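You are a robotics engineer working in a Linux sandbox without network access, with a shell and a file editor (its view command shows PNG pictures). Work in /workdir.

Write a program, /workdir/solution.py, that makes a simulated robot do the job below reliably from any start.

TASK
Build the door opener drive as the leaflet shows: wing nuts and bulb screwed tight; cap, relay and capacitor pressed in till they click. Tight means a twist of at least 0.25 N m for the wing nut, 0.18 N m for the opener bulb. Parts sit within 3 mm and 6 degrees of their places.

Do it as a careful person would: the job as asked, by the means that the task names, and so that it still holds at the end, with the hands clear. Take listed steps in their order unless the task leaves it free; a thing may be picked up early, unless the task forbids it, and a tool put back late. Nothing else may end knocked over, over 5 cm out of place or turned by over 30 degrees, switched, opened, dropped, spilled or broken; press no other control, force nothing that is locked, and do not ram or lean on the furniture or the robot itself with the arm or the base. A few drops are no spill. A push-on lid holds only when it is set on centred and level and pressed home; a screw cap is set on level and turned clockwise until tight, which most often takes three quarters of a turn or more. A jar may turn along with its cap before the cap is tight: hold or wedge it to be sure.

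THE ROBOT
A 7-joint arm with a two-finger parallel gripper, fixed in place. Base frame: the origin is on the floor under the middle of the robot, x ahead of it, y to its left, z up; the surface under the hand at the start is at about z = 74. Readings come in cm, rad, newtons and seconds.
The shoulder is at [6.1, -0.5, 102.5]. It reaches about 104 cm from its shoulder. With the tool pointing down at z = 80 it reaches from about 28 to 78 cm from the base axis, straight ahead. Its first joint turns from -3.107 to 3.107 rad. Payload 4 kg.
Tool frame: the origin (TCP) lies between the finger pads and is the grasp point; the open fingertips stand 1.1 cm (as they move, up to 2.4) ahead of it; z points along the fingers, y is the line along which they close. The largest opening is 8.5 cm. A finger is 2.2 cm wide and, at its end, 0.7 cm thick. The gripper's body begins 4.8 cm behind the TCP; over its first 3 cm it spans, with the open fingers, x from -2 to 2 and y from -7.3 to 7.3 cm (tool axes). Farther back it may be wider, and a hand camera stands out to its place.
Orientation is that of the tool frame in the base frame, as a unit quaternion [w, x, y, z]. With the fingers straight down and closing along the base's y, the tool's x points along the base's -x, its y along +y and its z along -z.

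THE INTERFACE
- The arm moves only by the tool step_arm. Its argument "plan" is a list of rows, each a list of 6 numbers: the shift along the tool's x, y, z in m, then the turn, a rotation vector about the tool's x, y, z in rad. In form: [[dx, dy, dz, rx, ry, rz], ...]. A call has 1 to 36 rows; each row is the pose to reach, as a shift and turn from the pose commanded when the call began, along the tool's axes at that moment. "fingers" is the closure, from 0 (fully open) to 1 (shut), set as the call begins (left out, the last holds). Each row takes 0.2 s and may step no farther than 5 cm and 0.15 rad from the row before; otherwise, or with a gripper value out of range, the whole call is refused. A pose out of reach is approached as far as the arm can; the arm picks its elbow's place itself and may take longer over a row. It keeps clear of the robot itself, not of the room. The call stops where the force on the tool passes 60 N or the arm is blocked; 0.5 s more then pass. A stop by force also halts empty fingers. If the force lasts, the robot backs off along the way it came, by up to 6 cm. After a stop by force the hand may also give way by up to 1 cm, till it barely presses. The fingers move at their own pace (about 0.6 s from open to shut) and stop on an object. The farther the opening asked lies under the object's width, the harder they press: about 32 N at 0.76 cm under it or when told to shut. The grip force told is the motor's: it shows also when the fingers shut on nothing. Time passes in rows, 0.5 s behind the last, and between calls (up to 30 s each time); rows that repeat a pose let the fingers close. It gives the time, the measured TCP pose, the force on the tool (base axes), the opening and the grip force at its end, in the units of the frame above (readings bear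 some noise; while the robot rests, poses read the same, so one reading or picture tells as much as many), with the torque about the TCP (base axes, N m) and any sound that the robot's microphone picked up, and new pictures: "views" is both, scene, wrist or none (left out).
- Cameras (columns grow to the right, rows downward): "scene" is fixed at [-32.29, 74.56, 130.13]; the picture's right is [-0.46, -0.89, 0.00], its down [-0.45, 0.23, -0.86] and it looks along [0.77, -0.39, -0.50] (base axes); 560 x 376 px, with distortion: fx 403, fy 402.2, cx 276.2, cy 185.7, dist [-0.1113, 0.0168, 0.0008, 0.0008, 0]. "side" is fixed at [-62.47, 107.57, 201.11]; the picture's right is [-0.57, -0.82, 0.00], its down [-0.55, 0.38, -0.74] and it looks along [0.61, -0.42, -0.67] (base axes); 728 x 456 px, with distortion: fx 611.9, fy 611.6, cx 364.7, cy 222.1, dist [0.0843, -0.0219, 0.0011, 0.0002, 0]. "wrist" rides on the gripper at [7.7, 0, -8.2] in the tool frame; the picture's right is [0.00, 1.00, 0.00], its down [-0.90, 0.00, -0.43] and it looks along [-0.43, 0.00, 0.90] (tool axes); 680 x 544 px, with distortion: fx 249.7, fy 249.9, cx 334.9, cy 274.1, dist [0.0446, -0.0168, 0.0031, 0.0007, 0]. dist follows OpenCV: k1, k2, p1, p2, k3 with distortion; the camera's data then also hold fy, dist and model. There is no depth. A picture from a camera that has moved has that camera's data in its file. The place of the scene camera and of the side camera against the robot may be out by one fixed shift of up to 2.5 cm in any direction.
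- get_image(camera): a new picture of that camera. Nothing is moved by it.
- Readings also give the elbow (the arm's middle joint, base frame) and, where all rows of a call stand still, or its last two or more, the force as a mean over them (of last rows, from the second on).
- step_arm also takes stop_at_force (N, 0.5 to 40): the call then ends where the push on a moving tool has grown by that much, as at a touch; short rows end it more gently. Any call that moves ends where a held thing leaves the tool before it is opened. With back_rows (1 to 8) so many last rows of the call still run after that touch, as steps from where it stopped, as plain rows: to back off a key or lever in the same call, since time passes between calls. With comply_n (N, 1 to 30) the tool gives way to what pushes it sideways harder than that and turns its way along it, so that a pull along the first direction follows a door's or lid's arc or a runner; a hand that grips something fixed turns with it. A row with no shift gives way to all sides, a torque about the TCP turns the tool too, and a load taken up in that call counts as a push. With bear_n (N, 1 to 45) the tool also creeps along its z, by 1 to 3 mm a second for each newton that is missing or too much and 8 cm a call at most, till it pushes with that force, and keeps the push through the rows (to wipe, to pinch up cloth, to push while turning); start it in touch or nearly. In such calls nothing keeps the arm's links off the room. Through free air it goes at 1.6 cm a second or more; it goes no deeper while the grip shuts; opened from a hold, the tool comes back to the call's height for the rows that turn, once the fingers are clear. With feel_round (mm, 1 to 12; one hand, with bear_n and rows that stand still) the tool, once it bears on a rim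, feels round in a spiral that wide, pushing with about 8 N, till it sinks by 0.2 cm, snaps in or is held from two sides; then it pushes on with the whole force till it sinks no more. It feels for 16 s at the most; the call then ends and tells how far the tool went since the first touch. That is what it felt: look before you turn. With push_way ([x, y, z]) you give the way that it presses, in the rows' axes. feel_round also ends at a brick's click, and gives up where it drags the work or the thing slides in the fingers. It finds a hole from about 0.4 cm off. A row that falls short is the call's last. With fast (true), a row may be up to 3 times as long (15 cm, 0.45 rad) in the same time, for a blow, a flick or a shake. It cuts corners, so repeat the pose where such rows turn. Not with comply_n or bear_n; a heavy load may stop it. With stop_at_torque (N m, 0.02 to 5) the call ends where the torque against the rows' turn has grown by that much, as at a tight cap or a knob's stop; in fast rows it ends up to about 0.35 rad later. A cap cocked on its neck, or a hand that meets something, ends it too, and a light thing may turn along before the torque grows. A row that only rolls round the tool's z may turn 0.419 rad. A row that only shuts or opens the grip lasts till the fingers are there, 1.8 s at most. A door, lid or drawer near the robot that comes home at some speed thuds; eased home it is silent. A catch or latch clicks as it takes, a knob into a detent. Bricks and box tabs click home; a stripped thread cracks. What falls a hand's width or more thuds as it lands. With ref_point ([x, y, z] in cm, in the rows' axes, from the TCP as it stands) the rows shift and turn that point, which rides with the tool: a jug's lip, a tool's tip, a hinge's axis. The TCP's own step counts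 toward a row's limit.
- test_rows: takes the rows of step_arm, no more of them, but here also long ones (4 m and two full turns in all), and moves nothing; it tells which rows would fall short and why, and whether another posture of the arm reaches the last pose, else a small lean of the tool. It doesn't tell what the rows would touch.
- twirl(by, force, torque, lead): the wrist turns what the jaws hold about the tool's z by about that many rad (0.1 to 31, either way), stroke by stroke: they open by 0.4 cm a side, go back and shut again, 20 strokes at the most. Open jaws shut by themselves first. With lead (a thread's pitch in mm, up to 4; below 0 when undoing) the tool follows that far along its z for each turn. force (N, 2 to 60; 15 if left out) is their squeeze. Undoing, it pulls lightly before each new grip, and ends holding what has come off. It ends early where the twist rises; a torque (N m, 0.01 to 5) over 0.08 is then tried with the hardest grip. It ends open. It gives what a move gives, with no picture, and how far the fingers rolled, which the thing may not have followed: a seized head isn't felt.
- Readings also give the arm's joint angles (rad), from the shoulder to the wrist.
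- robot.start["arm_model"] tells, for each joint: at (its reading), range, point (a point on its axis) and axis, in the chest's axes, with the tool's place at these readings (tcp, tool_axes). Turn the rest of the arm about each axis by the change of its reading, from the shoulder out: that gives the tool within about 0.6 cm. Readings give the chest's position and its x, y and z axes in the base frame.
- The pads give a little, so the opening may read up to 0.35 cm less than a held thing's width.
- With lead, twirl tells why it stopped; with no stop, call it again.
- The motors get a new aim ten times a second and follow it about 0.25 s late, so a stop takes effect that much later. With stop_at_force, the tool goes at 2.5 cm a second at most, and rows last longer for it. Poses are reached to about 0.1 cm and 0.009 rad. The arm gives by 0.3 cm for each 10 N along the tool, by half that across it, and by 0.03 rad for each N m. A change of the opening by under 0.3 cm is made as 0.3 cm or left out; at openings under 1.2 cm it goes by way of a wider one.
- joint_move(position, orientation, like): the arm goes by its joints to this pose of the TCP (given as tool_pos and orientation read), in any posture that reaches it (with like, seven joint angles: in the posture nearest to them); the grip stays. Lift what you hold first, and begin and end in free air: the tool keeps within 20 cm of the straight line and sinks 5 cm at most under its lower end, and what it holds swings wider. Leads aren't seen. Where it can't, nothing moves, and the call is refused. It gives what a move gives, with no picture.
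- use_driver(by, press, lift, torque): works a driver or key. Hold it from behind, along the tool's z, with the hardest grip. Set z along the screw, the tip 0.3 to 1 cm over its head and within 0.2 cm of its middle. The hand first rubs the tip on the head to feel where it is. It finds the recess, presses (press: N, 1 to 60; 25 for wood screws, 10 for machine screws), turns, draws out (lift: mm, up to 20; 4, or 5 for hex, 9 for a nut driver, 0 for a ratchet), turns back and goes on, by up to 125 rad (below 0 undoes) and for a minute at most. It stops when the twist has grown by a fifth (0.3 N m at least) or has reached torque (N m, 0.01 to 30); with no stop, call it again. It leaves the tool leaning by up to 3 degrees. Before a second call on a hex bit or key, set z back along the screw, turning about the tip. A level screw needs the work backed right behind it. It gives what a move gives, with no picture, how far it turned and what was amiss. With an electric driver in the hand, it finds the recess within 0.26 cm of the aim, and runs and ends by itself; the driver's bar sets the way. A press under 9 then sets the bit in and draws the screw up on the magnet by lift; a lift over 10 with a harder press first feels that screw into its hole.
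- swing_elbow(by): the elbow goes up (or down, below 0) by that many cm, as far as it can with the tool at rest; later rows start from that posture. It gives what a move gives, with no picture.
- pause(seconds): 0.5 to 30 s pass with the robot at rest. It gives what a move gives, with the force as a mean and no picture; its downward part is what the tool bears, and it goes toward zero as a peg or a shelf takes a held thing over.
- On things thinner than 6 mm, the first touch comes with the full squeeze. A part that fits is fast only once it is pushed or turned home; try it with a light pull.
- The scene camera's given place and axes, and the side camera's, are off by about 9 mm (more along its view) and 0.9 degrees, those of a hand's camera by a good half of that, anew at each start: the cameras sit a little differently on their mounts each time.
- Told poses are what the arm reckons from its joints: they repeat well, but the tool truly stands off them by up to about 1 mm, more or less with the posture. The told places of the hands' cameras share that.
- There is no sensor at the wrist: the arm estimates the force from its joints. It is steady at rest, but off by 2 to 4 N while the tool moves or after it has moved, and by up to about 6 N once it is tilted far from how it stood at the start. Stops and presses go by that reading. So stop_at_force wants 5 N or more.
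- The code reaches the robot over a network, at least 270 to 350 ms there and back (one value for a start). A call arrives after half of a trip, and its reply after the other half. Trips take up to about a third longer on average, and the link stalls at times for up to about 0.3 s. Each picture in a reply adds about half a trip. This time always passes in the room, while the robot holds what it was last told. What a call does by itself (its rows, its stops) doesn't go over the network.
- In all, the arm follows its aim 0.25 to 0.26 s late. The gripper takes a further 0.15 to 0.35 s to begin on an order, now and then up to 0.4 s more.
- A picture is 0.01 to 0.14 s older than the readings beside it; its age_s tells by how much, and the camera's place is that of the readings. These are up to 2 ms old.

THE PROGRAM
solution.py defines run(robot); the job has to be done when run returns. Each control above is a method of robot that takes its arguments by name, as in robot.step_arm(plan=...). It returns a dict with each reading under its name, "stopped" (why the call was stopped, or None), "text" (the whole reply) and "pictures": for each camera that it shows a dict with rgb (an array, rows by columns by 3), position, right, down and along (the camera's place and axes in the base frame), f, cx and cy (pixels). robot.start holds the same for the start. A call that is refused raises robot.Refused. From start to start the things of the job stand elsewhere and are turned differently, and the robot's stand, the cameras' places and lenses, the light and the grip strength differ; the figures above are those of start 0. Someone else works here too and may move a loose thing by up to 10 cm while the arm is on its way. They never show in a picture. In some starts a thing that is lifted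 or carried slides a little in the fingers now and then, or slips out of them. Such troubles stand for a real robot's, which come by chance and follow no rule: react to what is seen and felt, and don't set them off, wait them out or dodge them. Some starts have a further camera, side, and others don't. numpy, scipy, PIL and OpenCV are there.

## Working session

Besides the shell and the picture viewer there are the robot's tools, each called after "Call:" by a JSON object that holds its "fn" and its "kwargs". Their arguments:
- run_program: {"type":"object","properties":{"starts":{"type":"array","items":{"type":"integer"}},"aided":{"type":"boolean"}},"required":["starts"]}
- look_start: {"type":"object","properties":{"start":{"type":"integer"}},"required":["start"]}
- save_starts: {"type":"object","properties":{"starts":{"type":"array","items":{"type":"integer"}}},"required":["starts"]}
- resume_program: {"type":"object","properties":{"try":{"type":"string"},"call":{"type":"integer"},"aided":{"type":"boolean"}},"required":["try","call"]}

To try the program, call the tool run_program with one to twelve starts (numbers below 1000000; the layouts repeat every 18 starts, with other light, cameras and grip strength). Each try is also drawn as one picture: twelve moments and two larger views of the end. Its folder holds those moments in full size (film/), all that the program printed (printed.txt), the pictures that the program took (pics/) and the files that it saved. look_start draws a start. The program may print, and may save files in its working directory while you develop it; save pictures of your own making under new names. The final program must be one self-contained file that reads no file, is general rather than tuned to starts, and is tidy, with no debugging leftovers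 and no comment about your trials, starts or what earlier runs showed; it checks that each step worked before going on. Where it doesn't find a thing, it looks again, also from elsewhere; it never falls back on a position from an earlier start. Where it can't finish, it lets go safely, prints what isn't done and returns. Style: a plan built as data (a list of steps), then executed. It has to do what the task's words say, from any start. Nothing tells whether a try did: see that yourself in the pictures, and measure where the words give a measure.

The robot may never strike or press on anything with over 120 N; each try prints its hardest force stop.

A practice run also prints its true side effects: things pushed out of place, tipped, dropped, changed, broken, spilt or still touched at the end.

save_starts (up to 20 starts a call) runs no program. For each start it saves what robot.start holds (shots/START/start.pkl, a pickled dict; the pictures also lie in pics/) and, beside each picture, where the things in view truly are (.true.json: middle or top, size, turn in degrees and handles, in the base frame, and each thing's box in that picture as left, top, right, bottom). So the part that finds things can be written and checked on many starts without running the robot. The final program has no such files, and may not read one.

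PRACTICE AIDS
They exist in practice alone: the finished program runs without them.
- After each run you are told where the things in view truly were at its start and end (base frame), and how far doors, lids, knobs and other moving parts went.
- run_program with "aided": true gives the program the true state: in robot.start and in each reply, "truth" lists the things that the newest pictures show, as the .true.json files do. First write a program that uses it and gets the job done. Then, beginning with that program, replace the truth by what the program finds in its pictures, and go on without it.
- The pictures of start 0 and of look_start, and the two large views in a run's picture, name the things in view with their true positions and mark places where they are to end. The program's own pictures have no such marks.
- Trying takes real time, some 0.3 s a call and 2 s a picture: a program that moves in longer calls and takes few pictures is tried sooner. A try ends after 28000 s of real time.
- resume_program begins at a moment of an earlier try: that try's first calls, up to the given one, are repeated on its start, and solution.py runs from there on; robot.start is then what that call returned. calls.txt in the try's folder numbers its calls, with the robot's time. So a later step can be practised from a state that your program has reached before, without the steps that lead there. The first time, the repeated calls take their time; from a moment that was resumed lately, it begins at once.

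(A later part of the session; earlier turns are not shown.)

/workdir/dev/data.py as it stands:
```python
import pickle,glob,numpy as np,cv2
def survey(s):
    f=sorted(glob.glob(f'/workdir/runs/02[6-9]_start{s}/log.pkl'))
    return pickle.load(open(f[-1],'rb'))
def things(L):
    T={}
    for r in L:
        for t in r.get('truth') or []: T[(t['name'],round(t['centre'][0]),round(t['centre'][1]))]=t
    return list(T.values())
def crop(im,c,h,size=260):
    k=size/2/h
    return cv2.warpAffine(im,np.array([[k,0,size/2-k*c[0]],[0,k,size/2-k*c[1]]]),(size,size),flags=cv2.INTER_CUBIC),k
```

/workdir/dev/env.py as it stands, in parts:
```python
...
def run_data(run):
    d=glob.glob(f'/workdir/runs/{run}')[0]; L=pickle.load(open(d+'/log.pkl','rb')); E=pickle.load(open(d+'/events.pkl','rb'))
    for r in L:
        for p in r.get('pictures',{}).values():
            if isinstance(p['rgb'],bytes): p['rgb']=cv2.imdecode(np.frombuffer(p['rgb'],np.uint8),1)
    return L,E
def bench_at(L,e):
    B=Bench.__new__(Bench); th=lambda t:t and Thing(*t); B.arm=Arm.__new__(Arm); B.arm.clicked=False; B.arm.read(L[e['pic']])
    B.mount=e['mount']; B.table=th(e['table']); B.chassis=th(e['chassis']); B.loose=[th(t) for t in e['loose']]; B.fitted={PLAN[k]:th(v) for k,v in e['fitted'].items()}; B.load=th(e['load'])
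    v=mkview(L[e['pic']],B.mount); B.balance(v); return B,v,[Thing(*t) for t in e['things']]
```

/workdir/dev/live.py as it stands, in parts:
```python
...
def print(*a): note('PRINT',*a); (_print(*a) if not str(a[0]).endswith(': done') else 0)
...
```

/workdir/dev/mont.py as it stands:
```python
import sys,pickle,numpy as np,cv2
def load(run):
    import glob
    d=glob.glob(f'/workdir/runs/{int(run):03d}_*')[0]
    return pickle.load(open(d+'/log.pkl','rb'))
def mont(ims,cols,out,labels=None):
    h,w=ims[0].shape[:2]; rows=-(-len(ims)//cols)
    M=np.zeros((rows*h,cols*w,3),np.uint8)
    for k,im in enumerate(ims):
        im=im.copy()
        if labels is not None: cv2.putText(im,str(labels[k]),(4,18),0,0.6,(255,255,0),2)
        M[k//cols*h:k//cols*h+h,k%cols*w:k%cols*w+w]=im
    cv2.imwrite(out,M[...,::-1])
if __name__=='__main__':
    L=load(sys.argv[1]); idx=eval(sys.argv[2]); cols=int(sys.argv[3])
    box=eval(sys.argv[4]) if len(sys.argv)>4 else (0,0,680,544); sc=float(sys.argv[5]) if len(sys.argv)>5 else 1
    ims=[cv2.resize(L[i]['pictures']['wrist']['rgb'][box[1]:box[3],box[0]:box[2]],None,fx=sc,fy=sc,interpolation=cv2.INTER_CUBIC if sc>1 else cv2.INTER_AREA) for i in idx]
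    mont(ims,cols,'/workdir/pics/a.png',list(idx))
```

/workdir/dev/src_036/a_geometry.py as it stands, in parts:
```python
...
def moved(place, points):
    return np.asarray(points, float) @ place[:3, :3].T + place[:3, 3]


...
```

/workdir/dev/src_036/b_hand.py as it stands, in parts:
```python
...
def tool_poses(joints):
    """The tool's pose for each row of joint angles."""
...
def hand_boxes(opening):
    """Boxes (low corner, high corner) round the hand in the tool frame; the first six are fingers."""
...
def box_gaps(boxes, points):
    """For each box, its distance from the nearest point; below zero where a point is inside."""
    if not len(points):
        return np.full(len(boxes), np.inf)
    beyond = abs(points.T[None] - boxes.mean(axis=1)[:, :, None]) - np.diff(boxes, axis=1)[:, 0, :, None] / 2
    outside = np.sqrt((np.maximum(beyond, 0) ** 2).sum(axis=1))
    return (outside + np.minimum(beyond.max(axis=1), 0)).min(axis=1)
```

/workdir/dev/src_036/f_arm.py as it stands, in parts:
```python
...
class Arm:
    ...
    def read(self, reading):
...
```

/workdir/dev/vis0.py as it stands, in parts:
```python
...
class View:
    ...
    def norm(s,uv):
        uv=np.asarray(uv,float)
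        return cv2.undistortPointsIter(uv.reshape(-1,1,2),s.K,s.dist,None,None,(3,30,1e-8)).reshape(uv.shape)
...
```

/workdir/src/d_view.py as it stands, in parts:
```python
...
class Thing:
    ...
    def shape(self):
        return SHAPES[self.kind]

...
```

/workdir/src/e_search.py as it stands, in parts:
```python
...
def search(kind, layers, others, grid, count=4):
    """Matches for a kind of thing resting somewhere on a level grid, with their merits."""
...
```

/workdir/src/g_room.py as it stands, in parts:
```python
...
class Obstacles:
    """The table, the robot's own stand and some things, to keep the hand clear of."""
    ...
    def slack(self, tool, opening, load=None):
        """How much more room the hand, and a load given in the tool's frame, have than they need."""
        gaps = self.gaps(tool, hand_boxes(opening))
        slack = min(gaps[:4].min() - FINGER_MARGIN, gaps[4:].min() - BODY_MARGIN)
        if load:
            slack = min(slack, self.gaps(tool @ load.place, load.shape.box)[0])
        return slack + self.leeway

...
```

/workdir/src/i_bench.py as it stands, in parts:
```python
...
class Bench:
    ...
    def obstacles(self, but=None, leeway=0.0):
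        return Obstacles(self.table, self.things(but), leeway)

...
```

```bash
cd /workdir && grep -n "" runs/037_start6/log.txt | sed -n '/step board/,/step bulb/p' | cut -c1-220 | head -60; sed -n 625,675p runs/037_start6/trace.txt | cut -c1-240; cat dev/env.py; cat dev/sub.py; cat dev/log.sh; cat /tmp/v.py
```

```text
220: 606   1919 step board
221: 615   1939 inspect board 0.91 <[77.67 10.41 74.76] tilt95.0 yaw-169 err[-0.03  0.01 -0.04] t95 y-169.0> pic137 [0.86 0.91 0.66 0.52 0.2  0.91]
222: 618   1958 sight board 0.91 <[77.67 10.4  74.77] tilt95.1 yaw-169 err[-0.03  0.   -0.03] t95 y-169.0> pic138
223: 618   1958 carry w6.97 7>7 c1.9 open8.5/8.5 seat=False
224: 622   1967 width 7.00 6.97 0.08
225: 636   2000 inspect board 0.90 <[49.51  7.72 74.74] tilt95.5 yaw-44 err[-0.09  0.02 -0.06] t95 y-44.0> pic141 [0.85 0.9  0.66 0.53 0.23 0.9 ]
226: 640   2030 sight board 0.90 <[48.17  7.55 74.73] tilt95.1 yaw-47 err[-0.03 -0.05 -0.07] t95 y-47.0> pic142
227: 645   2047 sight board 0.89 <[48.17  7.57 74.73] tilt95.2 yaw-47 err[-0.03 -0.03 -0.07] t95 y-47.0> pic143
228: 645   2047 carry w6.97 6>6 c1.2 open8.5/8.5 seat=False
229: 649   2056 width 7.00 6.97 0.07
230: 663   2086 inspect board 0.91 <[49.46  7.74 74.77] tilt95.4 yaw-44 err[-0.04  0.04 -0.03] t95 y-44.0> pic146 [0.86 0.91 0.66 0.52 0.24 0.91]
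231: 668   2116 sight board 0.58 <[47.78  6.95 74.7 ] tilt95.1 yaw-29 err[ 0.98 -0.65 -0.1 ] t95 y-29.0> pic147
232: 668   2116 PRINT board: the board is not where it was thought to be
233: 668   2116 setback 0
234: 670   2125   >> heard: thud
235: 678   2137 find on table 0.22 <[59.77  9.3  77.66] tilt1.4 yaw-106 err[  39.77 -104.3    76.86] t95 y-42.0> [0.22]
236: 681   2144 chassis 0.72 [-0.02  0.03] -0.02
237: 684   2152 chassis 0.75 [ 0.02 -0.02] -0.01
238: 687   2159 chassis 0.80 [0.01 0.02] 0.02
239: 690   2166 chassis 0.76 [-0.03 -0.04] -0.01
240: 690   2166 find in chassis 0.46 <[34.4  42.92 78.95] tilt14.7 yaw132 err[ 14.4  -70.68  78.15] t95 y-42.0> [0.   0.04 0.21 0.2  0.22 0.46]
241: 699   2212 inspect board 0.17 <[36.43 42.19 77.78] tilt2.8 yaw103 err[ 16.43 -71.41  76.98] t95 y-42.0> pic157 [0.11 0.15 0.16 0.11 0.17 0.11]
242: 728   2309 find on table 0.24 <[61.01  9.77 77.26] tilt1.8 yaw-90 err[  41.01 -103.83   76.46] t95 y-42.0> [0.21 0.18 0.24 0.03]
243: 743   2347 find on table 0.26 <[60.83  9.46 77.52] tilt2.1 yaw-90 err[  40.83 -104.14   76.72] t95 y-42.0> [0.2  0.25 0.26 0.15]
244: 743   2347 PRINT board: the board cannot be found
245: 743   2347 setback 1
246: 753   2368 find on table 0.21 <[59.98  9.41 77.53] tilt2.7 yaw-110 err[  39.98 -104.19   76.73] t95 y-42.0> [0.21]
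247: 756   2385 chassis 0.75 [0.01 0.01] -0.01
248: 759   2393 chassis 0.76 [-0.01  0.03] -0.02
249: 762   2400 chassis 0.81 [ 0.01 -0.01] 0.07
250: 765   2407 chassis 0.76 [ 0.02 -0.01] -0.03
251: 765   2407 find in chassis 0.18 <[36.36 42.53 79.48] tilt31.6 yaw-44 err[ 16.36 -71.07  78.68] t95 y-42.0> [0.01 0.11 0.09 0.   0.17 0.18]
252: 794   2503 find on table 0.23 <[60.95  9.75 77.23] tilt2.7 yaw-102 err[  40.95 -103.85   76.43] t95 y-42.0> [0.19 0.15 0.23 0.09]
253: 809   2540 find on table 0.24 <[62.33 10.33 77.46] tilt3.1 yaw115 err[  42.33 -103.27   76.66] t95 y-42.0> [0.18 0.23 0.24 0.13]
254: 809   2540 PRINT board: the board cannot be found
255: 809   2540 setback 2
256: 819   2561 find on table 0.19 <[59.8   9.39 78.05] tilt1.7 yaw-109 err[  39.8  -104.21   77.25] t95 y-42.0> [0.19]
257: 822   2577 chassis 0.74 [-0.02 -0.02] -0.01
258: 825   2585 chassis 0.75 [-0.02  0.04] -0.02
259: 828   2592 chassis 0.81 [ 0.02 -0.03] 0.07
260: 831   2599 chassis 0.76 [-0.01  0.01] -0.07
261: 831   2599 find in chassis 0.22 <[45.75 38.41 77.54] tilt20.3 yaw139 err[ 25.75 -75.19  76.74] t95 y-42.0> [0.02 0.17 0.18 0.22 0.19 0.25]
262: 860   2696 find on table 0.25 <[61.11  9.75 77.31] tilt1.1 yaw-88 err[  41.11 -103.85   76.51] t95 y-42.0> [0.16 0.17 0.25 0.1 ]
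263: 875   2733 find on table 0.24 <[60.96  9.22 77.39] tilt1.9 yaw-86 err[  40.96 -104.38   76.59] t95 y-42.0> [0.24 0.17 0.24 0.14]
264: 875   2733 PRINT board: the board cannot be found
265: 875   2733 setback 3
266: 885   2753 find on table 0.21 <[59.96  9.08 77.35] tilt0.8 yaw-109 err[  39.96 -104.52   76.55] t95 y-42.0> [0.21]
267: 888   2770 chassis 0.74 [-0.02  0.01] -0.00
268: 891   2778 chassis 0.76 [-0.   -0.02] -0.00
269: 894   2785 chassis 0.81 [0.04 0.01] 0.05
270: 897   2792 chassis 0.77 [-0.02 -0.01] -0.03
271: 897   2792 find in chassis 0.26 <[40.49 37.97 77.8 ] tilt1.3 yaw20 err[ 20.49 -75.63  77.  ] t95 y-42.0> [-0.    0.15  0.26  0.17  0.2   0.2 ]
272: 926   2888 find on table 0.23 <[61.18  9.75 77.77] tilt1.4 yaw-84 err[  41.18 -103.85   76.97] t95 y-42.0> [ 0.18  0.2   0.23 -0.03]
273: 941   2925 find on table 0.27 <[60.65  9.61 77.4 ] tilt0.4 yaw-98 err[  40.65 -103.99   76.6 ] t95 y-42.0> [0.19 0.2  0.27]
274: 941   2925 PRINT board: the board cannot be found
275: 941   2925 setback 4
276: 942   2930 FAILED board the board has failed 5 times
277: 943   2931 step bulb
625 step_arm 2 {} [-0.2, -0.3, 3.0, 0.2, 0.0, -0.4] -> [49.46, 7.52, 80.56] F[1.1, -1.1, 0.5] w7.0 q[0.06, 0.63, -0.02, 1.87, -0.19, 0.64, 2.44] 
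626 step_arm 16 {'stop_at_force': 8} [-0.4, -0.3, 3.9, 0.0, -0.2, 0.5] -> [49.58, 7.47, 76.56] F[0.3, -1.7, 1.8] w7.0 q[0.05, 0.72, -0.04, 1.89, -0.2, 0.53, 2.45] 
627 step_arm 1 {'fingers': 0.0} [0.0, -0.0, 0.0, -0.0, -0.0, -0.0] -> [49.58, 7.46, 76.6] F[0.4, -1.5, 2.4] w8.48 q[0.05, 0.72, -0.04, 1.89, -0.2, 0.53, 2.45] 
628 step_arm 6 {} [0.3, 0.3, -6.4, -0.0, -0.0, -0.0] -> [49.53, 7.06, 83.06] F[0.7, -2.0, 0.3] w8.48 q[0.07, 0.58, 0.0, 1.85, -0.2, 0.71, 2.45] 
629 step_arm 4 {} [-2.3, -2.3, -6.9, -19.2, -25.4, -24.2] -> [49.52, 2.96, 89.5] F[0.4, -0.9, 1.0] w8.52 q[-0.13, 0.33, -0.14, 2.1, -0.19, 0.4, 2.76] 
630 step_arm 1 {} [0.0, 0.0, 0.0, -0.0, -0.0, 0.0] -> [49.5, 2.98, 89.48] F[0.5, -0.5, 1.7] w8.52 q[-0.13, 0.33, -0.14, 2.1, -0.19, 0.4, 2.76] 
631 joint_move 0 {'position': [56.74, 13.13, 87.28]}  -> [56.77, 13.15, 87.32] F[-0.2, -3.1, 1.1] w8.52 q[0.44, 0.86, 0.01, 1.18, 0.31, 1.39, 2.58] 
632 step_arm 1 {} [0.0, -0.0, 0.0, 0.2, 0.3, -0.2] -> [56.7, 13.15, 87.24] F[0.6, -3.2, 0.9] w8.48 q[0.44, 0.87, 0.01, 1.18, 0.31, 1.4, 2.59] 
633 step_arm 1 {} [0.0, 0.0, 0.0, -0.0, 0.0, 0.0] -> [56.69, 13.15, 87.25] F[0.5, -3.0, 1.0] w8.48 q[0.44, 0.87, 0.01, 1.18, 0.31, 1.4, 2.59] 
634 joint_move 0 {'position': [54.99, -2.76, 84.69]}  -> [55.02, -2.83, 84.72] F[-0.1, -0.1, 1.7] w8.52 q[-0.32, 0.87, -0.05, 1.32, -0.35, 1.32, 2.54] 
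635 step_arm 1 {} [0.1, 0.0, 0.1, 0.0, -0.6, -0.3] -> [55.01, -2.73, 84.7] F[0.3, -1.1, 1.8] w8.52 q[-0.31, 0.86, -0.05, 1.32, -0.35, 1.32, 2.54] 
636 step_arm 1 {} [-0.0, 0.0, 0.0, -0.0, 0.0, -0.0] -> [55.01, -2.73, 84.69] F[0.2, -1.2, 1.7] w8.52 q[-0.31, 0.86, -0.05, 1.32, -0.35, 1.32, 2.54] 
637 step_arm 1 {'fingers': 0.05} [-0.0, 0.0, 0.0, -0.0, 0.0, -0.0] -> [55.01, -2.66, 84.66] F[-0.2, -0.8, 2.0] w8.12 q[-0.31, 0.86, -0.04, 1.32, -0.35, 1.31, 2.53] 
638 joint_move 0 {'position': [43.27, 1.14, 80.63]}  -> [43.26, 1.15, 80.65] F[2.8, -1.7, 6.5] w8.12 q[-0.95, 1.41, -0.02, 2.24, 1.7, -1.44, 0.41] 
639 step_arm 1 {} [-0.0, 0.0, -0.0, 0.1, -0.0, 0.4] -> [43.26, 1.15, 80.65] F[3.3, -1.5, 7.4] w8.12 q[-0.95, 1.41, -0.02, 2.24, 1.7, -1.44, 0.4] 
640 step_arm 1 {} [0.0, -0.0, 0.0, 0.0, -0.0, -0.0] -> [43.26, 1.14, 80.65] F[3.3, -1.3, 7.2] w8.12 q[-0.95, 1.41, -0.02, 2.24, 1.7, -1.44, 0.4] 
641 step_arm 1 {'fingers': 0.0} [0.0, -0.0, 0.0, 0.0, -0.0, 0.0] -> [43.26, 1.14, 80.65] F[3.4, -1.4, 7.5] w8.52 q[-0.95, 1.41, -0.02, 2.24, 1.7, -1.44, 0.4] 
642 step_arm 6 {} [14.9, -1.5, -0.5, 0.0, -0.0, 0.0] -> [43.24, 1.18, 95.66] F[0.6, 0.4, 6.0] w8.52 q[-0.97, 0.94, -0.05, 2.44, 1.72, -1.46, 0.14] 
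643 joint_move 0 {'position': [47.75, 7.37, 82.88]}  -> [47.74, 7.43, 82.89] F[1.2, -1.8, 2.0] w8.52 q[0.18, 0.52, 0.02, 2.0, -0.05, 0.53, -0.95] 
644 step_arm 1 {} [0.1, 0.0, 0.0, -0.3, -0.2, 0.5] -> [47.75, 7.39, 82.9] F[1.3, -1.7, 1.8] w8.52 q[0.18, 0.52, 0.03, 1.99, -0.05, 0.55, -0.96] 
645 step_arm 1 {} [0.0, 0.0, 0.0, -0.0, -0.0, -0.0] -> [47.76, 7.28, 82.88] F[1.8, -1.4, 1.4] w8.52 q[0.18, 0.52, 0.03, 1.99, -0.05, 0.55, -0.95] 
646 step_arm 1 {'fingers': 0.0} [-0.0, 0.0, -0.0, -0.0, -0.0, -0.0] -> [47.76, 7.28, 82.88] F[1.6, -1.3, 1.3] w8.52 q[0.18, 0.52, 0.03, 1.99, -0.05, 0.55, -0.95] 
647 step_arm 1 {} [-0.1, -0.1, 0.0, 0.8, -0.1, -0.6] -> [47.73, 7.4, 82.87] F[-0.1, -2.2, 2.2] w8.52 q[0.17, 0.52, 0.01, 2.0, -0.06, 0.53, -0.93] 
648 step_arm 13 {'stop_at_force': 10} [-0.1, 0.3, 6.5, -0.4, 0.3, 0.4] -> [47.99, 7.43, 76.36] F[-0.3, -1.5, 2.1] w8.52 q[0.17, 0.67, 0.01, 2.03, -0.07, 0.35, -0.93] 
649 step_arm 1 {'fingers': 1.0} [0.0, 0.0, 0.0, 0.0, -0.0, -0.0] -> [48.05, 7.42, 76.43] F[-0.1, -1.5, 3.4] w7.0 q[0.17, 0.67, 0.01, 2.03, -0.08, 0.35, -0.93] 
650 step_arm 6 {} [0.2, -0.6, -6.0, -0.0, 0.0, 0.0] -> [48.08, 7.49, 82.35] F[-0.3, -1.4, 0.7] w7.0 q[0.19, 0.53, 0.04, 1.99, -0.07, 0.52, -0.94] 
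651 step_arm 1 {} [0.7, -0.9, 1.9, 0.2, -0.2, -4.9] -> [49.39, 7.57, 80.58] F[0.2, -1.7, 1.8] w7.0 q[0.17, 0.59, 0.02, 1.96, -0.06, 0.49, -0.89] 
652 step_arm 16 {'stop_at_force': 8} [-0.2, 0.3, 4.0, -0.1, 0.1, -0.4] -> [49.42, 7.63, 76.63] F[1.3, -2.3, 2.3] w7.0 q[0.16, 0.68, 0.01, 1.98, -0.07, 0.38, -0.87] 
653 step_arm 1 {'fingers': 0.0} [-0.0, 0.0, 0.0, 0.0, 0.0, 0.0] -> [49.4, 7.63, 76.62] F[1.3, -2.3, 2.9] w8.52 q[0.16, 0.68, 0.01, 1.98, -0.07, 0.38, -0.87] 
654 step_arm 6 {} [0.2, -0.3, -6.5, 0.0, 0.0, 0.0] -> [49.12, 7.52, 83.16] F[0.8, -2.0, 1.2] w8.52 q[0.16, 0.53, 0.0, 1.95, -0.04, 0.56, -0.9] 
655 joint_move 0 {'position': [46.98, 12.81, 89.1]}  -> [46.98, 12.75, 89.13] F[0.1, -2.7, 2.3] w8.52 q[0.75, 0.33, 0.43, 2.15, 0.02, 0.36, -2.45] 
656 step_arm 1 {} [-0.1, 0.0, 0.0, 0.1, -0.3, 0.5] -> [47.0, 12.89, 89.09] F[0.7, -1.9, 2.5] w8.52 q[0.76, 0.32, 0.43, 2.16, 0.02, 0.34, -2.46] 
657 step_arm 1 {} [-0.0, -0.0, 0.0, -0.0, 0.0, -0.0] -> [46.99, 12.88, 89.1] F[0.5, -2.0, 2.5] w8.52 q[0.76, 0.32, 0.43, 2.16, 0.02, 0.34, -2.46] 
658 joint_move 0 {'position': [49.77, 19.53, 84.67]}  -> [49.82, 19.52, 84.66] F[0.0, -2.4, 0.7] w8.52 q[0.68, 0.83, 0.04, 1.39, 0.37, 1.28, -2.39] 
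659 step_arm 1 {} [0.0, 0.1, -0.0, -0.0, -0.2, -0.4] -> [49.78, 19.49, 84.76] F[0.4, -1.6, 1.3] w8.52 q[0.68, 0.83, 0.04, 1.4, 0.37, 1.27, -2.38] 
660 step_arm 1 {} [0.0, -0.0, 0.0, -0.0, -0.0, 0.0] -> [49.68, 19.49, 84.69] F[0.5, -2.2, 1.2] w8.52 q[0.68, 0.83, 0.04, 1.4, 0.37, 1.27, -2.38] 
661 joint_move 0 {'position': [57.73, 6.0, 87.72]}  -> [57.72, 6.03, 87.74] F[-0.6, -0.3, 1.4] w8.52 q[-0.05, 0.84, 0.03, 1.22, -0.34, 1.38, -2.42] 
662 step_arm 1 {} [0.0, -0.0, 0.0, -0.2, 0.1, 0.4] -> [57.74, 5.98, 87.65] F[0.4, -0.8, 1.9] w8.52 q[-0.05, 0.84, 0.04, 1.21, -0.34, 1.38, -2.42] 
663 step_arm 1 {} [0.0, 0.0, 0.0, 0.0, 0.0, -0.0] -> [57.76, 5.94, 87.7] F[0.5, -0.9, 2.1] w8.52 q[-0.05, 0.84, 0.04, 1.21, -0.34, 1.38, -2.42] 
664 step_arm 1 {'fingers': 0.05} [0.0, 0.0, -0.0, 0.0, 0.0, -0.0] -> [57.76, 5.94, 87.7] F[0.4, -0.9, 2.1] w8.12 q[-0.05, 0.84, 0.04, 1.21, -0.34, 1.38, -2.42] 
665 step_arm 3 {} [0.3, 2.4, -5.5, 0.0, 0.0, -0.0] -> [57.73, 5.95, 93.72] F[0.3, -0.8, 1.2] w8.12 q[-0.06, 0.78, 0.02, 1.13, -0.32, 1.52, -2.48] 
666 joint_move 0 {'position': [43.23, 1.15, 80.67]}  -> [43.21, 1.16, 80.7] F[1.6, -0.7, 7.7] w8.12 q[-0.96, 1.41, -0.03, 2.23, 1.71, -1.42, 0.4] 
667 step_arm 1 {} [-0.0, 0.0, 0.0, -0.3, -0.3, -0.4] -> [43.23, 1.17, 80.62] F[0.9, -1.7, 8.6] w8.12 q[-0.96, 1.41, -0.03, 2.24, 1.7, -1.42, 0.41] 
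668 step_arm 1 {} [-0.0, 0.0, 0.0, 0.0, -0.0, 0.0] -> [43.24, 1.17, 80.63] F[1.0, -1.8, 8.5] w8.12 q[-0.96, 1.41, -0.03, 2.24, 1.7, -1.42, 0.41] 
669 step_arm 1 {'fingers': 0.0} [-0.0, -0.0, 0.0, 0.0, -0.0, 0.0] -> [43.24, 1.17, 80.63] F[1.0, -1.7, 8.5] w8.52 q[-0.96, 1.41, -0.03, 2.24, 1.7, -1.42, 0.41] 
670 joint_move 0 {'position': [43.89, -0.17, 95.19]}  -> [43.85, -0.16, 95.2] F[0.9, -2.2, 0.5] w8.52 q[-0.17, 0.13, -0.02, 2.1, -0.27, 0.69, 1.92] 
671 step_arm 1 {} [-0.0, 0.0, 0.0, 0.1, 0.2, 0.0] -> [43.95, -0.16, 95.22] F[0.5, -1.7, 1.3] w8.52 q[-0.17, 0.14, -0.02, 2.1, -0.27, 0.7, 1.92] 
672 step_arm 1 {} [-0.0, 0.0, 0.0, -0.0, 0.0, 0.0] -> [43.95, -0.16, 95.22] F[0.7, -1.6, 1.5] w8.52 q[-0.17, 0.14, -0.02, 2.1, -0.27, 0.69, 1.92] 
673 joint_move 0 {'position': [53.32, 7.73, 96.97]}  -> [53.31, 7.73, 96.98] F[-1.2, -1.2, 0.7] w8.52 q[0.26, 0.54, -0.01, 1.4, 0.17, 1.32, 1.79] 
674 step_arm 1 {} [-0.0, 0.0, 0.0, 0.1, 0.2, 0.3] -> [53.33, 7.73, 97.0] F[-1.4, -1.5, 1.6] w8.52 q[0.26, 0.54, -0.0, 1.4, 0.16, 1.32, 1.78] 
675 step_arm 1 {} [-0.0, 0.0, -0.0, -0.0, -0.0, -0.0] -> [53.32, 7.73, 96.98] F[-1.5, -1.6, 1.6] w8.52 q[0.26, 0.54, -0.0, 1.4, 0.16, 1.32, 1.78] 
import sys,glob,time,pickle
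sys.path.insert(0,'/workdir/dev')
from data import *
from mont import mont,load
note=lambda *a:0
for f in sorted(glob.glob('/workdir/src/*.py')): exec(compile(open(f).read(),f,'exec'))
np.set_printoptions(precision=3,suppress=True,linewidth=170)
def tool_of(r):
    w,x,y,z=r['orientation']; return pose(r['tool_pos'],Rotation.from_quat([x,y,z,w]).as_rotvec())
def mkview(r,mount=np.eye(4)):
    v=View(r['pictures']['wrist'],mount,Thing(hand_outline(round(min(r['width'],8.5),1)),tool_of(r))); v.rgb=r['pictures']['wrist']['rgb']; v.reading=r
    return v
def draw(v,things,size=300,margin=1.3,blockers=(),focus=None,dots=True):
    things=things if isinstance(things,(list,tuple)) else [things]
    f=things[0]; uv=v.project(moved(f.place,f.shape.vertices) if focus is None else focus); c=(uv.max(0)+uv.min(0))/2; h=(uv.max(0)-uv.min(0)).max()/2*margin+3
    im,k=crop(np.clip(v.image,0,255).astype(np.uint8) if not hasattr(v,'rgb') else v.rgb,c,h,size)
    im=np.clip(255*(im/255.)**0.75,0,255).astype(np.uint8)
    for t in things if dots else []:
        for q in (v.project(v.outline(t,blockers)[0])-c)*k+size/2: cv2.circle(im,tuple(np.round(q*16).astype(int).tolist()),20,(0,255,0) if t.kind!='board' else (255,0,255),-1,cv2.LINE_AA,4)
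    return im
def show(ims,cols,labels=None): mont(ims,cols,'/workdir/pics/a.png',labels)
STARTS=[s for s in range(18) if glob.glob(f'/workdir/runs/02[6-9]_start{s}/log.pkl')]
def true_chassis(s):
    T=things(survey(s)); c=[t for t in T if 'chassis' in t['name']]
    if c: return pose((*c[0]['centre'][:2],74),(0,0,radians(c[0]['yaw'])))
SIFT=pickle.load(open('/workdir/dev/sift.pkl','rb'))
def ref_mount(s): return pose(SIFT[s][:3],SIFT[s][3:6])
def ortho(V,T,x,y,z,res=0.02,weight=None):
    X,Y=np.meshgrid(np.arange(x[0],x[1],res),np.arange(y[1],y[0],-res)); P=moved(T,np.dstack([X,Y,0*X+z]))
    return [View.sample(v.rgb.astype(np.float32),v.project(P)) for v in V]
def grid(im,x,y,res=0.02,step=1):
    im=np.clip(im,0,255).astype(np.uint8).copy()
    for a in np.arange(np.ceil(x[0]/step)*step,x[1],step):
        u=int(round((a-x[0])/res)); im[::4,min(u,im.shape[1]-1)]=(0,255,0); cv2.putText(im,f'{a:g}',(u+2,im.shape[0]-4),0,0.4,(0,255,255),1)
    for a in np.arange(np.ceil(y[0]/step)*step,y[1],step):
        u=int(round((y[1]-a)/res)); im[min(u,im.shape[0]-1),::4]=(0,255,0); cv2.putText(im,f'{a:g}',(2,u-2),0,0.4,(0,255,255),1)
    return im
def fit_params(kind,build,p0,cases,spread=(1,1,0.02,0.002,0.002,0.2),reaches=(3,2.5,2,1.5,1.5),prior=0.3,blockers=None):
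    """cases: list of [thing, views]; p0: dict. fits shape params and each case's pose"""
    names=list(p0); p=np.array([p0[n] for n in names],float); pi0=p.copy(); spread=np.array(spread,float)
    mk=lambda p:build(type('P',(),dict(zip(names,p))))
    for reach in reaches:
        S=SHAPES[kind]=mk(p); J=[]
        for i in range(len(p)):
            for h in (1e-5,-1e-5):
                q=p.copy(); q[i]+=h; e=mk(q).edges[0]
                if e.shape==S.edges[0].shape and abs(e-S.edges[0]).max()<1e-2: break
            J.append((e-S.edges[0])/h)
        J=np.array(J); H=np.eye(len(p))/prior**2; g=-(p-pi0)/prior**2; res=[]
        for case in cases:
            bl=case[2] if len(case)>2 else ()
            case[0]=refine(case[0],case[1],spread,reaches=(reach,),blockers=bl); t=case[0]; A=[];B=[];O=[];W=[]
            for v in case[1]:
                pts,pulls,o,w=edge_equations(v,t,bl,reach)
                if not len(pts): continue
                A.append(np.einsum('pnk,nk->np',J[:,v.drawn],pulls@t.place[:3,:3])); B.append(twist_columns(shift(*t.middle),pts,pulls)*spread); O.append(o); W.append(w/(1+(o/(reach/2))**2)/0.36)
            A,B,O,W=map(np.concatenate,(A,B,O,W)); res.append(np.average(abs(O),weights=W))
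            Hb=np.linalg.inv(B.T*W@B+np.eye(6)); AB=A.T*W@B
            H+=A.T*W@A-AB@Hb@AB.T; g+=A.T*W@O-AB@Hb@(B.T*W@O)
        p=p+np.linalg.solve(H,g)
    SHAPES[kind]=mk(p); print(kind,'res',np.mean(res).round(3),', '.join(f'{n}={x:.2f}' for n,x in zip(names,p)))
    return dict(zip(names,p))
CAL=pickle.load(open('/workdir/dev/cal.pkl','rb'))
def setup(s):
    L=survey(s); return L,Thing('chassis',CAL[s][0]),[mkview(r,CAL[s][1]) for r in L[1:]]
KIND={'flanged bearing':'bearing','drive shaft':'shaft','nylon gear':'gear','shaft spacer':'spacer','bearing bridge':'bridge','chain sprocket':'sprocket','control board':'board','wing nut':'nut','shaft cap':'cap','motor capacitor':'capacitor','motor relay':'relay','opener bulb':'bulb'}
def upright_cases(kind,starts,n=3,extra=True):
    out=[]
    for s in starts:
        L,ch,V=setup(s)
        if s==5 and extra: V=V+[mkview(r,CAL[5][1]) for r in load(4)[17:]]
        for t in things(L):
            if KIND.get(t['name'])==kind:
                th=Thing(kind,pose((*t['centre'][:2],ch.place[2,3]+{'shaft':0.5,'bridge':0.9}.get(kind,0)),(0,0,radians(t['yaw']))))
                W=[v for v in V if v.sees(moved(th.place,th.shape.vertices[::5])).all()]; W.sort(key=lambda v:norm(v.eye-th.middle))
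                out.append([th,W[:n]])
    return out
def tint(V,ch):
    P=moved(ch.place,[(x,y,0) for x in np.arange(-48,48,2.) for y in np.arange(-20,22,2.) if abs(x)>19 or abs(y)>12])
    for v in V:
        Q=P[v.sees(P)]; v.colours-=np.median(v.sample(v.colours,v.project(Q)[None])[0],axis=0)
def run_data(run):
    d=glob.glob(f'/workdir/runs/{run}')[0]; L=pickle.load(open(d+'/log.pkl','rb')); E=pickle.load(open(d+'/events.pkl','rb'))
    for r in L:
        for p in r.get('pictures',{}).values():
            if isinstance(p['rgb'],bytes): p['rgb']=cv2.imdecode(np.frombuffer(p['rgb'],np.uint8),1)
    return L,E
def bench_at(L,e):
    B=Bench.__new__(Bench); th=lambda t:t and Thing(*t); B.arm=Arm.__new__(Arm); B.arm.clicked=False; B.arm.read(L[e['pic']])
    B.mount=e['mount']; B.table=th(e['table']); B.chassis=th(e['chassis']); B.loose=[th(t) for t in e['loose']]; B.fitted={PLAN[k]:th(v) for k,v in e['fitted'].items()}; B.load=th(e['load'])
    v=mkview(L[e['pic']],B.mount); B.balance(v); return B,v,[Thing(*t) for t in e['things']]
def sub(p,*pairs):
    import glob
    p=glob.glob('/workdir/src/'+p+'*')[0]; s=open(p).read()
    for a,b in zip(pairs[::2],pairs[1::2]):
        assert a in s,(p,a); s=s.replace(a,b)
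    open(p,'w').write(s)
def between_(p,a,b,new):
    import glob
    p=glob.glob('/workdir/src/'+p+'*')[0]; s=open(p).read(); i=s.index(a); j=s.index(b,i) if b else len(s)
    open(p,'w').write(s[:i]+new+s[j:])
#!/bin/bash
# log.sh RUN FROM TO [width]
sed -n "/step $2/,/step $3/p" /workdir/runs/$1/log.txt | grep -v -e " snug" -e " stroke" -e ": done" -e " setback" -e " chassis 0" -e " width " | sed 's/\[ */[/g; s/  */ /g; s/^ //; s/^\([0-9]*\) [0-9]* /\1 /; s/ y-\?[0-9]*\.0>/>/' | cut -c1-${4:-150}
exec(open('/workdir/dev/env.py').read())
ims=[];lab=[]; size=int(sys.argv[1]); margin=float(sys.argv[2]); cols=int(sys.argv[3])
for arg in sys.argv[4:]:
    run,pics=arg.split(':'); L,E=run_data(run)
    for p in map(int,pics.split(',')):
        es=[e for e in E if e['pic']==p and e['things'] and e['tag'] in('sight','load','fitted','find')]
        if not es: ims.append(cv2.resize(L[p]['pictures']['wrist']['rgb'][:,68:612],(size,size),interpolation=cv2.INTER_AREA)); lab.append(p); continue
        B,v,T=bench_at(L,es[-1]); ims.append(draw(v,T[0],size,margin)); lab.append(p)
show(ims,cols,lab)
```

```bash
cd /workdir && cat > /tmp/t.py <<'E'
exec(open('/workdir/dev/env.py').read())
L,E=run_data('037_start6')
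for n,a,b in((636,[-0.31,0.86,-0.04,1.32,-0.35,1.31,2.53],[-0.95,1.41,-0.02,2.24,1.7,-1.44,0.41]),(663,[-0.06,0.78,0.02,1.13,-0.32,1.52,-2.48],[-0.96,1.41,-0.03,2.23,1.71,-1.42,0.4])):
    e=[e for e in E if e['n']==n][-1]; B,v,T=bench_at(L,e)
    B.loose=[t for t in B.loose if t.kind!='board']+[T[0]]
    ob=Obstacles(B.table,[T[0]]); a=np.array(a);b=np.array(b)
    print(T[0].middle, moved(inv(B.table.place),T[0].middle))
    for s in np.linspace(0,1,21):
        t=tool_poses(a+(b-a)*s)[0]; g=box_gaps(hand_boxes(8.1),moved(inv(t),moved(T[0].place,T[0].shape.cloud)))
        print(f'{s:.2f}',t[:3,3].round(1),t[:3,2].round(2),t[:3,0].round(2),round(B.obstacles().slack(t,8.1),1),g.min().round(1),g.argmin())
E
python /tmp/t.py; python /tmp/v.py 400 3 3 037_start6:141,142,146,147; ls runs/037_start6 runs/037_start6/film | head -40
```

```text
[49.507  7.721 74.74 ] [29.971  5.286  0.74 ]
0.00 [55.2 -3.1 84.7] [-0.19  0.43 -0.88] [-0.46  0.76  0.47] 3.6 11.3 1
0.05 [54.8 -8.  80.4] [-0.17  0.32 -0.93] [-0.37  0.86  0.36] 3.6 11.6 0
0.10 [ 54.2 -12.7  76.7] [-0.15  0.22 -0.97] [-0.29  0.92  0.25] 1.3 13.5 11
0.15 [ 53.5 -17.2  73.5] [-0.12  0.12 -0.99] [-0.22  0.97  0.14] 2.1 12.9 11
0.20 [ 52.8 -21.1  70.8] [-0.09  0.03 -1.  ] [-0.16  0.99  0.04] 3.6 14.5 11
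0.25 [ 52.2 -24.5  68.4] [-0.05 -0.05 -1.  ] [-0.11  0.99 -0.04] 3.6 16.9 11
0.30 [ 51.8 -27.2  66.3] [ 0.   -0.11 -0.99] [-0.07  0.99 -0.11] 3.6 18.8 11
0.35 [ 51.5 -29.   64.4] [ 0.06 -0.14 -0.99] [-0.03  0.99 -0.14] 3.6 20.1 11
0.40 [ 51.3 -29.9  62.7] [ 0.12 -0.15 -0.98] [-0.    0.99 -0.15] 3.6 21.0 11
0.45 [ 51.2 -30.   61.2] [ 0.19 -0.14 -0.97] [ 0.03  0.99 -0.14] 3.6 21.3 11
0.50 [ 51.2 -29.1  60. ] [ 0.26 -0.1  -0.96] [ 0.05  0.99 -0.09] 3.6 21.0 11
0.55 [ 51.1 -27.4  59. ] [ 0.33 -0.04 -0.94] [ 0.08  1.   -0.02] 3.6 20.1 11
0.60 [ 50.9 -24.8  58.5] [ 0.4   0.04 -0.92] [0.09 0.99 0.08] 3.6 18.7 11
0.65 [ 50.5 -21.6  58.5] [ 0.46  0.13 -0.88] [0.1  0.97 0.2 ] 3.6 17.0 11
0.70 [ 50.  -17.9  59.2] [ 0.52  0.24 -0.82] [0.11 0.93 0.35] 3.6 14.5 11
0.75 [ 49.2 -13.9  60.8] [ 0.57  0.36 -0.74] [0.11 0.86 0.5 ] 3.6 11.5 11
0.80 [48.3 -9.9 63.1] [ 0.61  0.47 -0.64] [0.11 0.75 0.65] 3.6 9.2 11
0.85 [47.2 -6.1 66.4] [ 0.64  0.57 -0.52] [0.11 0.6  0.79] 3.6 8.9 11
0.90 [46.  -2.9 70.5] [ 0.67  0.65 -0.37] [0.1  0.42 0.9 ] 2.7 6.6 1
0.95 [44.7 -0.4 75.4] [ 0.68  0.7  -0.21] [0.1  0.2  0.98] 2.4 4.2 1
1.00 [43.2  1.1 80.8] [ 0.7   0.72 -0.03] [ 0.09 -0.04  1.  ] 3.6 6.1 0
[49.455  7.735 74.773] [29.924  5.26   0.773]
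0.00 [57.5  5.8 93.6] [-0.24  0.32 -0.92] [-0.86 -0.51  0.05] 3.6 16.8 1
0.05 [58.8  0.2 88.9] [-0.19  0.22 -0.96] [-0.81 -0.58  0.03] 3.6 14.3 0
0.10 [59.6 -5.4 84.7] [-0.15  0.12 -0.98] [-0.74 -0.68  0.02] 3.6 12.0 0
0.15 [ 59.9 -10.9  81. ] [-0.1   0.03 -0.99] [-0.63 -0.77  0.05] 3.6 12.7 0
0.20 [ 59.8 -15.9  77.7] [-0.06 -0.06 -1.  ] [-0.5  -0.86  0.09] 2.2 15.4 4
0.25 [ 59.6 -20.4  74.8] [-0.02 -0.14 -0.99] [-0.34 -0.93  0.14] 3.1 19.1 6
0.30 [ 59.2 -24.1  72.2] [ 0.03 -0.19 -0.98] [-0.15 -0.97  0.19] 3.6 20.9 9
0.35 [ 58.7 -26.9  69.7] [ 0.09 -0.23 -0.97] [ 0.05 -0.97  0.23] 3.6 22.9 9
0.40 [ 58.2 -28.7  67.4] [ 0.14 -0.24 -0.96] [ 0.25 -0.93  0.27] 3.6 23.9 9
0.45 [ 57.6 -29.5  65.2] [ 0.21 -0.22 -0.95] [ 0.44 -0.85  0.29] 3.6 23.4 9
0.50 [ 56.8 -29.2  63.1] [ 0.27 -0.18 -0.95] [ 0.61 -0.73  0.31] 3.6 23.2 9
0.55 [ 56.  -27.9  61.4] [ 0.33 -0.11 -0.94] [ 0.74 -0.58  0.33] 3.6 22.8 10
0.60 [ 55.  -25.7  60. ] [ 0.39 -0.02 -0.92] [ 0.83 -0.41  0.36] 3.6 21.8 8
0.65 [ 53.8 -22.6  59.3] [ 0.44  0.08 -0.89] [ 0.88 -0.25  0.41] 3.6 20.0 8
0.70 [ 52.4 -18.9  59.3] [ 0.49  0.21 -0.85] [ 0.87 -0.1   0.48] 3.6 17.7 8
0.75 [ 51.  -14.8  60.2] [ 0.53  0.33 -0.78] [0.82 0.02 0.57] 3.6 14.6 8
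0.80 [ 49.4 -10.5  62.3] [ 0.57  0.46 -0.68] [0.73 0.1  0.68] 3.6 11.3 5
0.85 [47.8 -6.5 65.4] [ 0.61  0.57 -0.56] [0.6  0.13 0.79] 3.2 8.7 5
0.90 [46.3 -3.  69.6] [ 0.64  0.65 -0.4 ] [0.45 0.11 0.89] 2.5 5.4 1
0.95 [44.7 -0.4 74.7] [ 0.67  0.71 -0.23] [0.27 0.05 0.96] 2.2 4.0 1
1.00 [43.2  1.1 80.5] [ 0.69  0.72 -0.04] [ 0.09 -0.03  1.  ] 3.6 5.9 0
runs/037_start6:
calls.txt
events.pkl
film
film.png
log.pkl
log.txt
pics
printed.txt
solution.py
trace.txt

runs/037_start6/film:
00_0s.png
01_61s.png
02_187s.png
03_308s.png
04_515s.png
05_808s.png
06_1235s.png
07_1523s.png
08_1894s.png
09_2332s.png
10_3187s.png
11_3607s.png
```

View /workdir/pics/a.png

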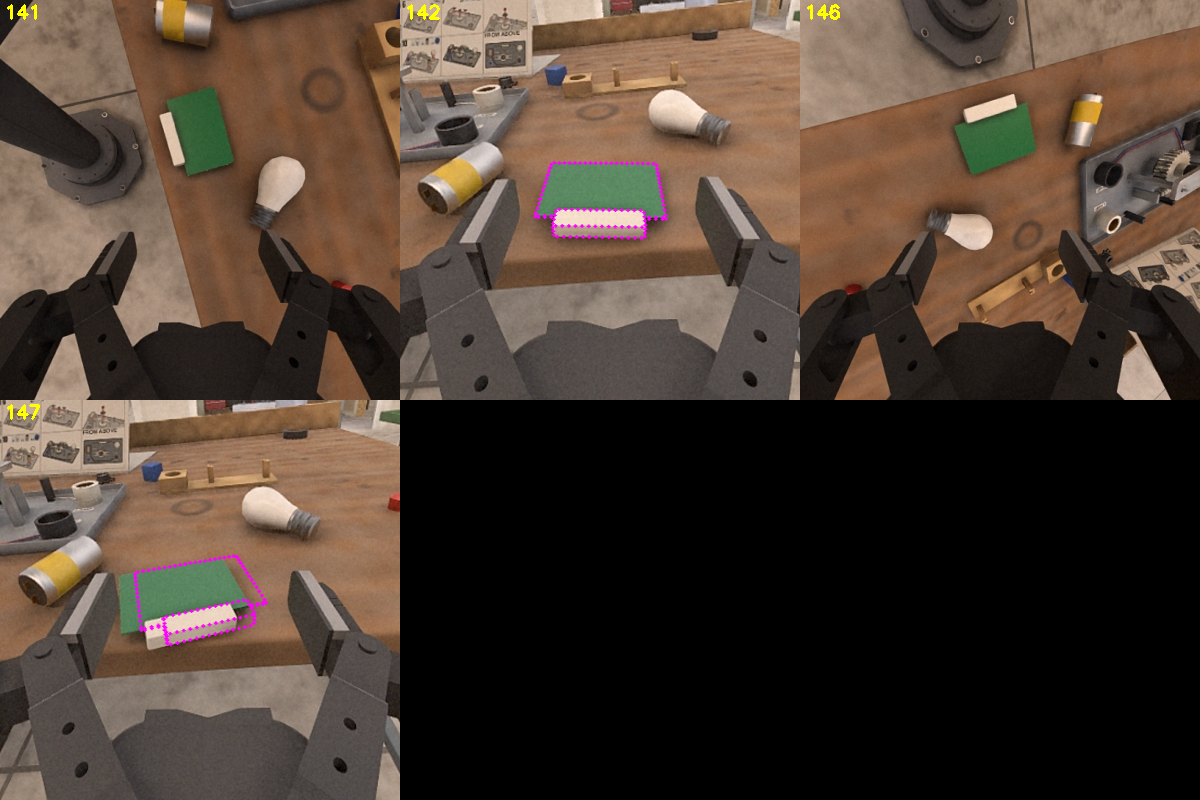

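```bash
cd /workdir && head -5 runs/037_start6/calls.txt; grep -h REFUSED runs/03[1-7]*/log.txt | cut -c12-200 | sort | uniq -c | sort -rn | head -5; cat > /tmp/t.py <<'E'
exec(open('/workdir/dev/env.py').read())
import re,ast
R=[]
for d in sorted(glob.glob('/workdir/runs/03[1-7]_*')):
    try: T=open(d+'/trace.txt').read().splitlines(); C=open(d+'/calls.txt').read().splitlines()
    except: continue
    tm={}
    for l in C:
        m=re.match(r'\s*(\d+)\D+?([\d.]+)\s*s',l)
        if m: tm[int(m[1])]=float(m[2])
    q=[np.array(ast.literal_eval(re.search(r' q(\[.*?\])',l)[1])) for l in T]
    for i in range(1,len(T)):
        if 'joint_move' in T[i]:
            P=tool_poses(q[i-1]+(q[i]-q[i-1])*np.linspace(0,1,30)[:,None])[:,:3,3]
            sink=min(P[0,2],P[-1,2])-P[:,2].min(); u=P[-1]-P[0]; s=np.clip((P-P[0])@u/max(u@u,1e-6),0,1); dev=norm(P-P[0]-s[:,None]*u,axis=1).max()
            R.append((sink,dev,abs(q[i]-q[i-1]).max(),tm.get(i+1,0)-tm.get(i,0),d[-11:],i+1))
print(len(R))
for r in sorted(R,key=lambda r:-max(r[0]/5,r[1]/20))[:45]: print(np.round(r[:4],1),r[4:])
E
python /tmp/t.py
```

```text
1 3.2 s joint_move
2 4.2 s step_arm
3 5.3 s step_arm
4 11.2 s joint_move
5 12.3 s step_arm
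    111  REFUSED joint_move it found no way there; nothing moved
3458
[22.4 36.1  2.8 12. ] ('/037_start6', 638)
[22.1 37.3  2.8 11.1] ('/036_start6', 469)
[21.5 37.3  2.9 10.4] ('/036_start3', 532)
[21.3 37.3  2.9 11.6] ('/037_start3', 827)
[21.3 37.5  2.9 11.4] ('/037_start6', 666)
[17.1 34.   2.9 10.5] ('035_start29', 348)
[17.  34.3  2.9 13.3] ('035_start29', 401)
[15.  37.9  3.  10.7] ('/037_start4', 363)
[14.7 29.7  2.7  9.5] ('/033_start4', 842)
[14.5 38.   3.  10.1] ('/037_start4', 502)
[14.5 38.   3.   9.9] ('/036_start4', 488)
[12.1 33.6  2.8  9.2] ('034_start11', 862)
[10.6 37.5  2.9  9.9] ('035_start31', 347)
[10.  21.   2.3  7.8] ('/037_start4', 658)
[ 9.7 23.2  2.1  7.4] ('/037_start6', 670)
[ 1.2 37.6  3.2 11. ] ('034_start11', 1329)
[ 8.7 37.   3.   9.8] ('/036_start3', 541)
[ 0.8 35.9  2.8 10.4] ('/033_start1', 150)
[ 8.9 11.1  2.6  8.5] ('035_start30', 70)
[ 5.8 35.4  2.9 10.2] ('/037_start3', 900)
[ 8.8 33.2  3.2 14.8] ('035_start33', 364)
[ 5.6 35.   3.1 11.5] ('035_start29', 410)
[ 5.  34.2  3.  10.1] ('034_start11', 1123)
[ 8.3 33.2  2.9 10.5] ('035_start33', 355)
[ 8.2 30.1  2.5  8.4] ('/037_start3', 92)
[ 5.  32.   3.2 10.7] ('034_start11', 1132)
[ 0.1 31.8  2.7  9.9] ('/033_start3', 533)
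[ 3.6 30.8  2.6  8.7] ('/033_start4', 855)
[ 7.3 24.5  2.6  9.6] ('/036_start0', 96)
[ 7.3 19.5  2.   6.9] ('035_start29', 359)
[ 7.2 20.   2.3  8.2] ('/036_start6', 656)
[ 2.4 28.6  2.6  8.7] ('035_start33', 447)
[ 7.1 23.1  2.4  7.9] ('/036_start4', 723)
[ 0.  27.5  2.7  9.4] ('/033_start1', 138)
[ 0.9 27.   2.7 10.4] ('/036_start0', 615)
[ 6.7 23.4  2.8  9. ] ('034_start11', 871)
[ 0.  25.9  2.1  6.9] ('035_start31', 375)
[ 6.4 11.   2.2  8.4] ('/033_start0', 603)
[ 6.4 24.7  2.4  7.9] ('/037_start3', 404)
[ 4.4 25.6  2.2  7.8] ('035_start31', 436)
[ 6.3 13.5  2.3  7.8] ('/036_start3', 733)
[6.2 6.5 1.5 5. ] ('/037_start3', 1141)
[ 2.5 24.8  2.7  9.4] ('/037_start0', 782)
[ 1.6 24.8  5.  15.5] ('/036_start4', 860)
[ 1.9 24.1  2.   7. ] ('/037_start4', 774)
```

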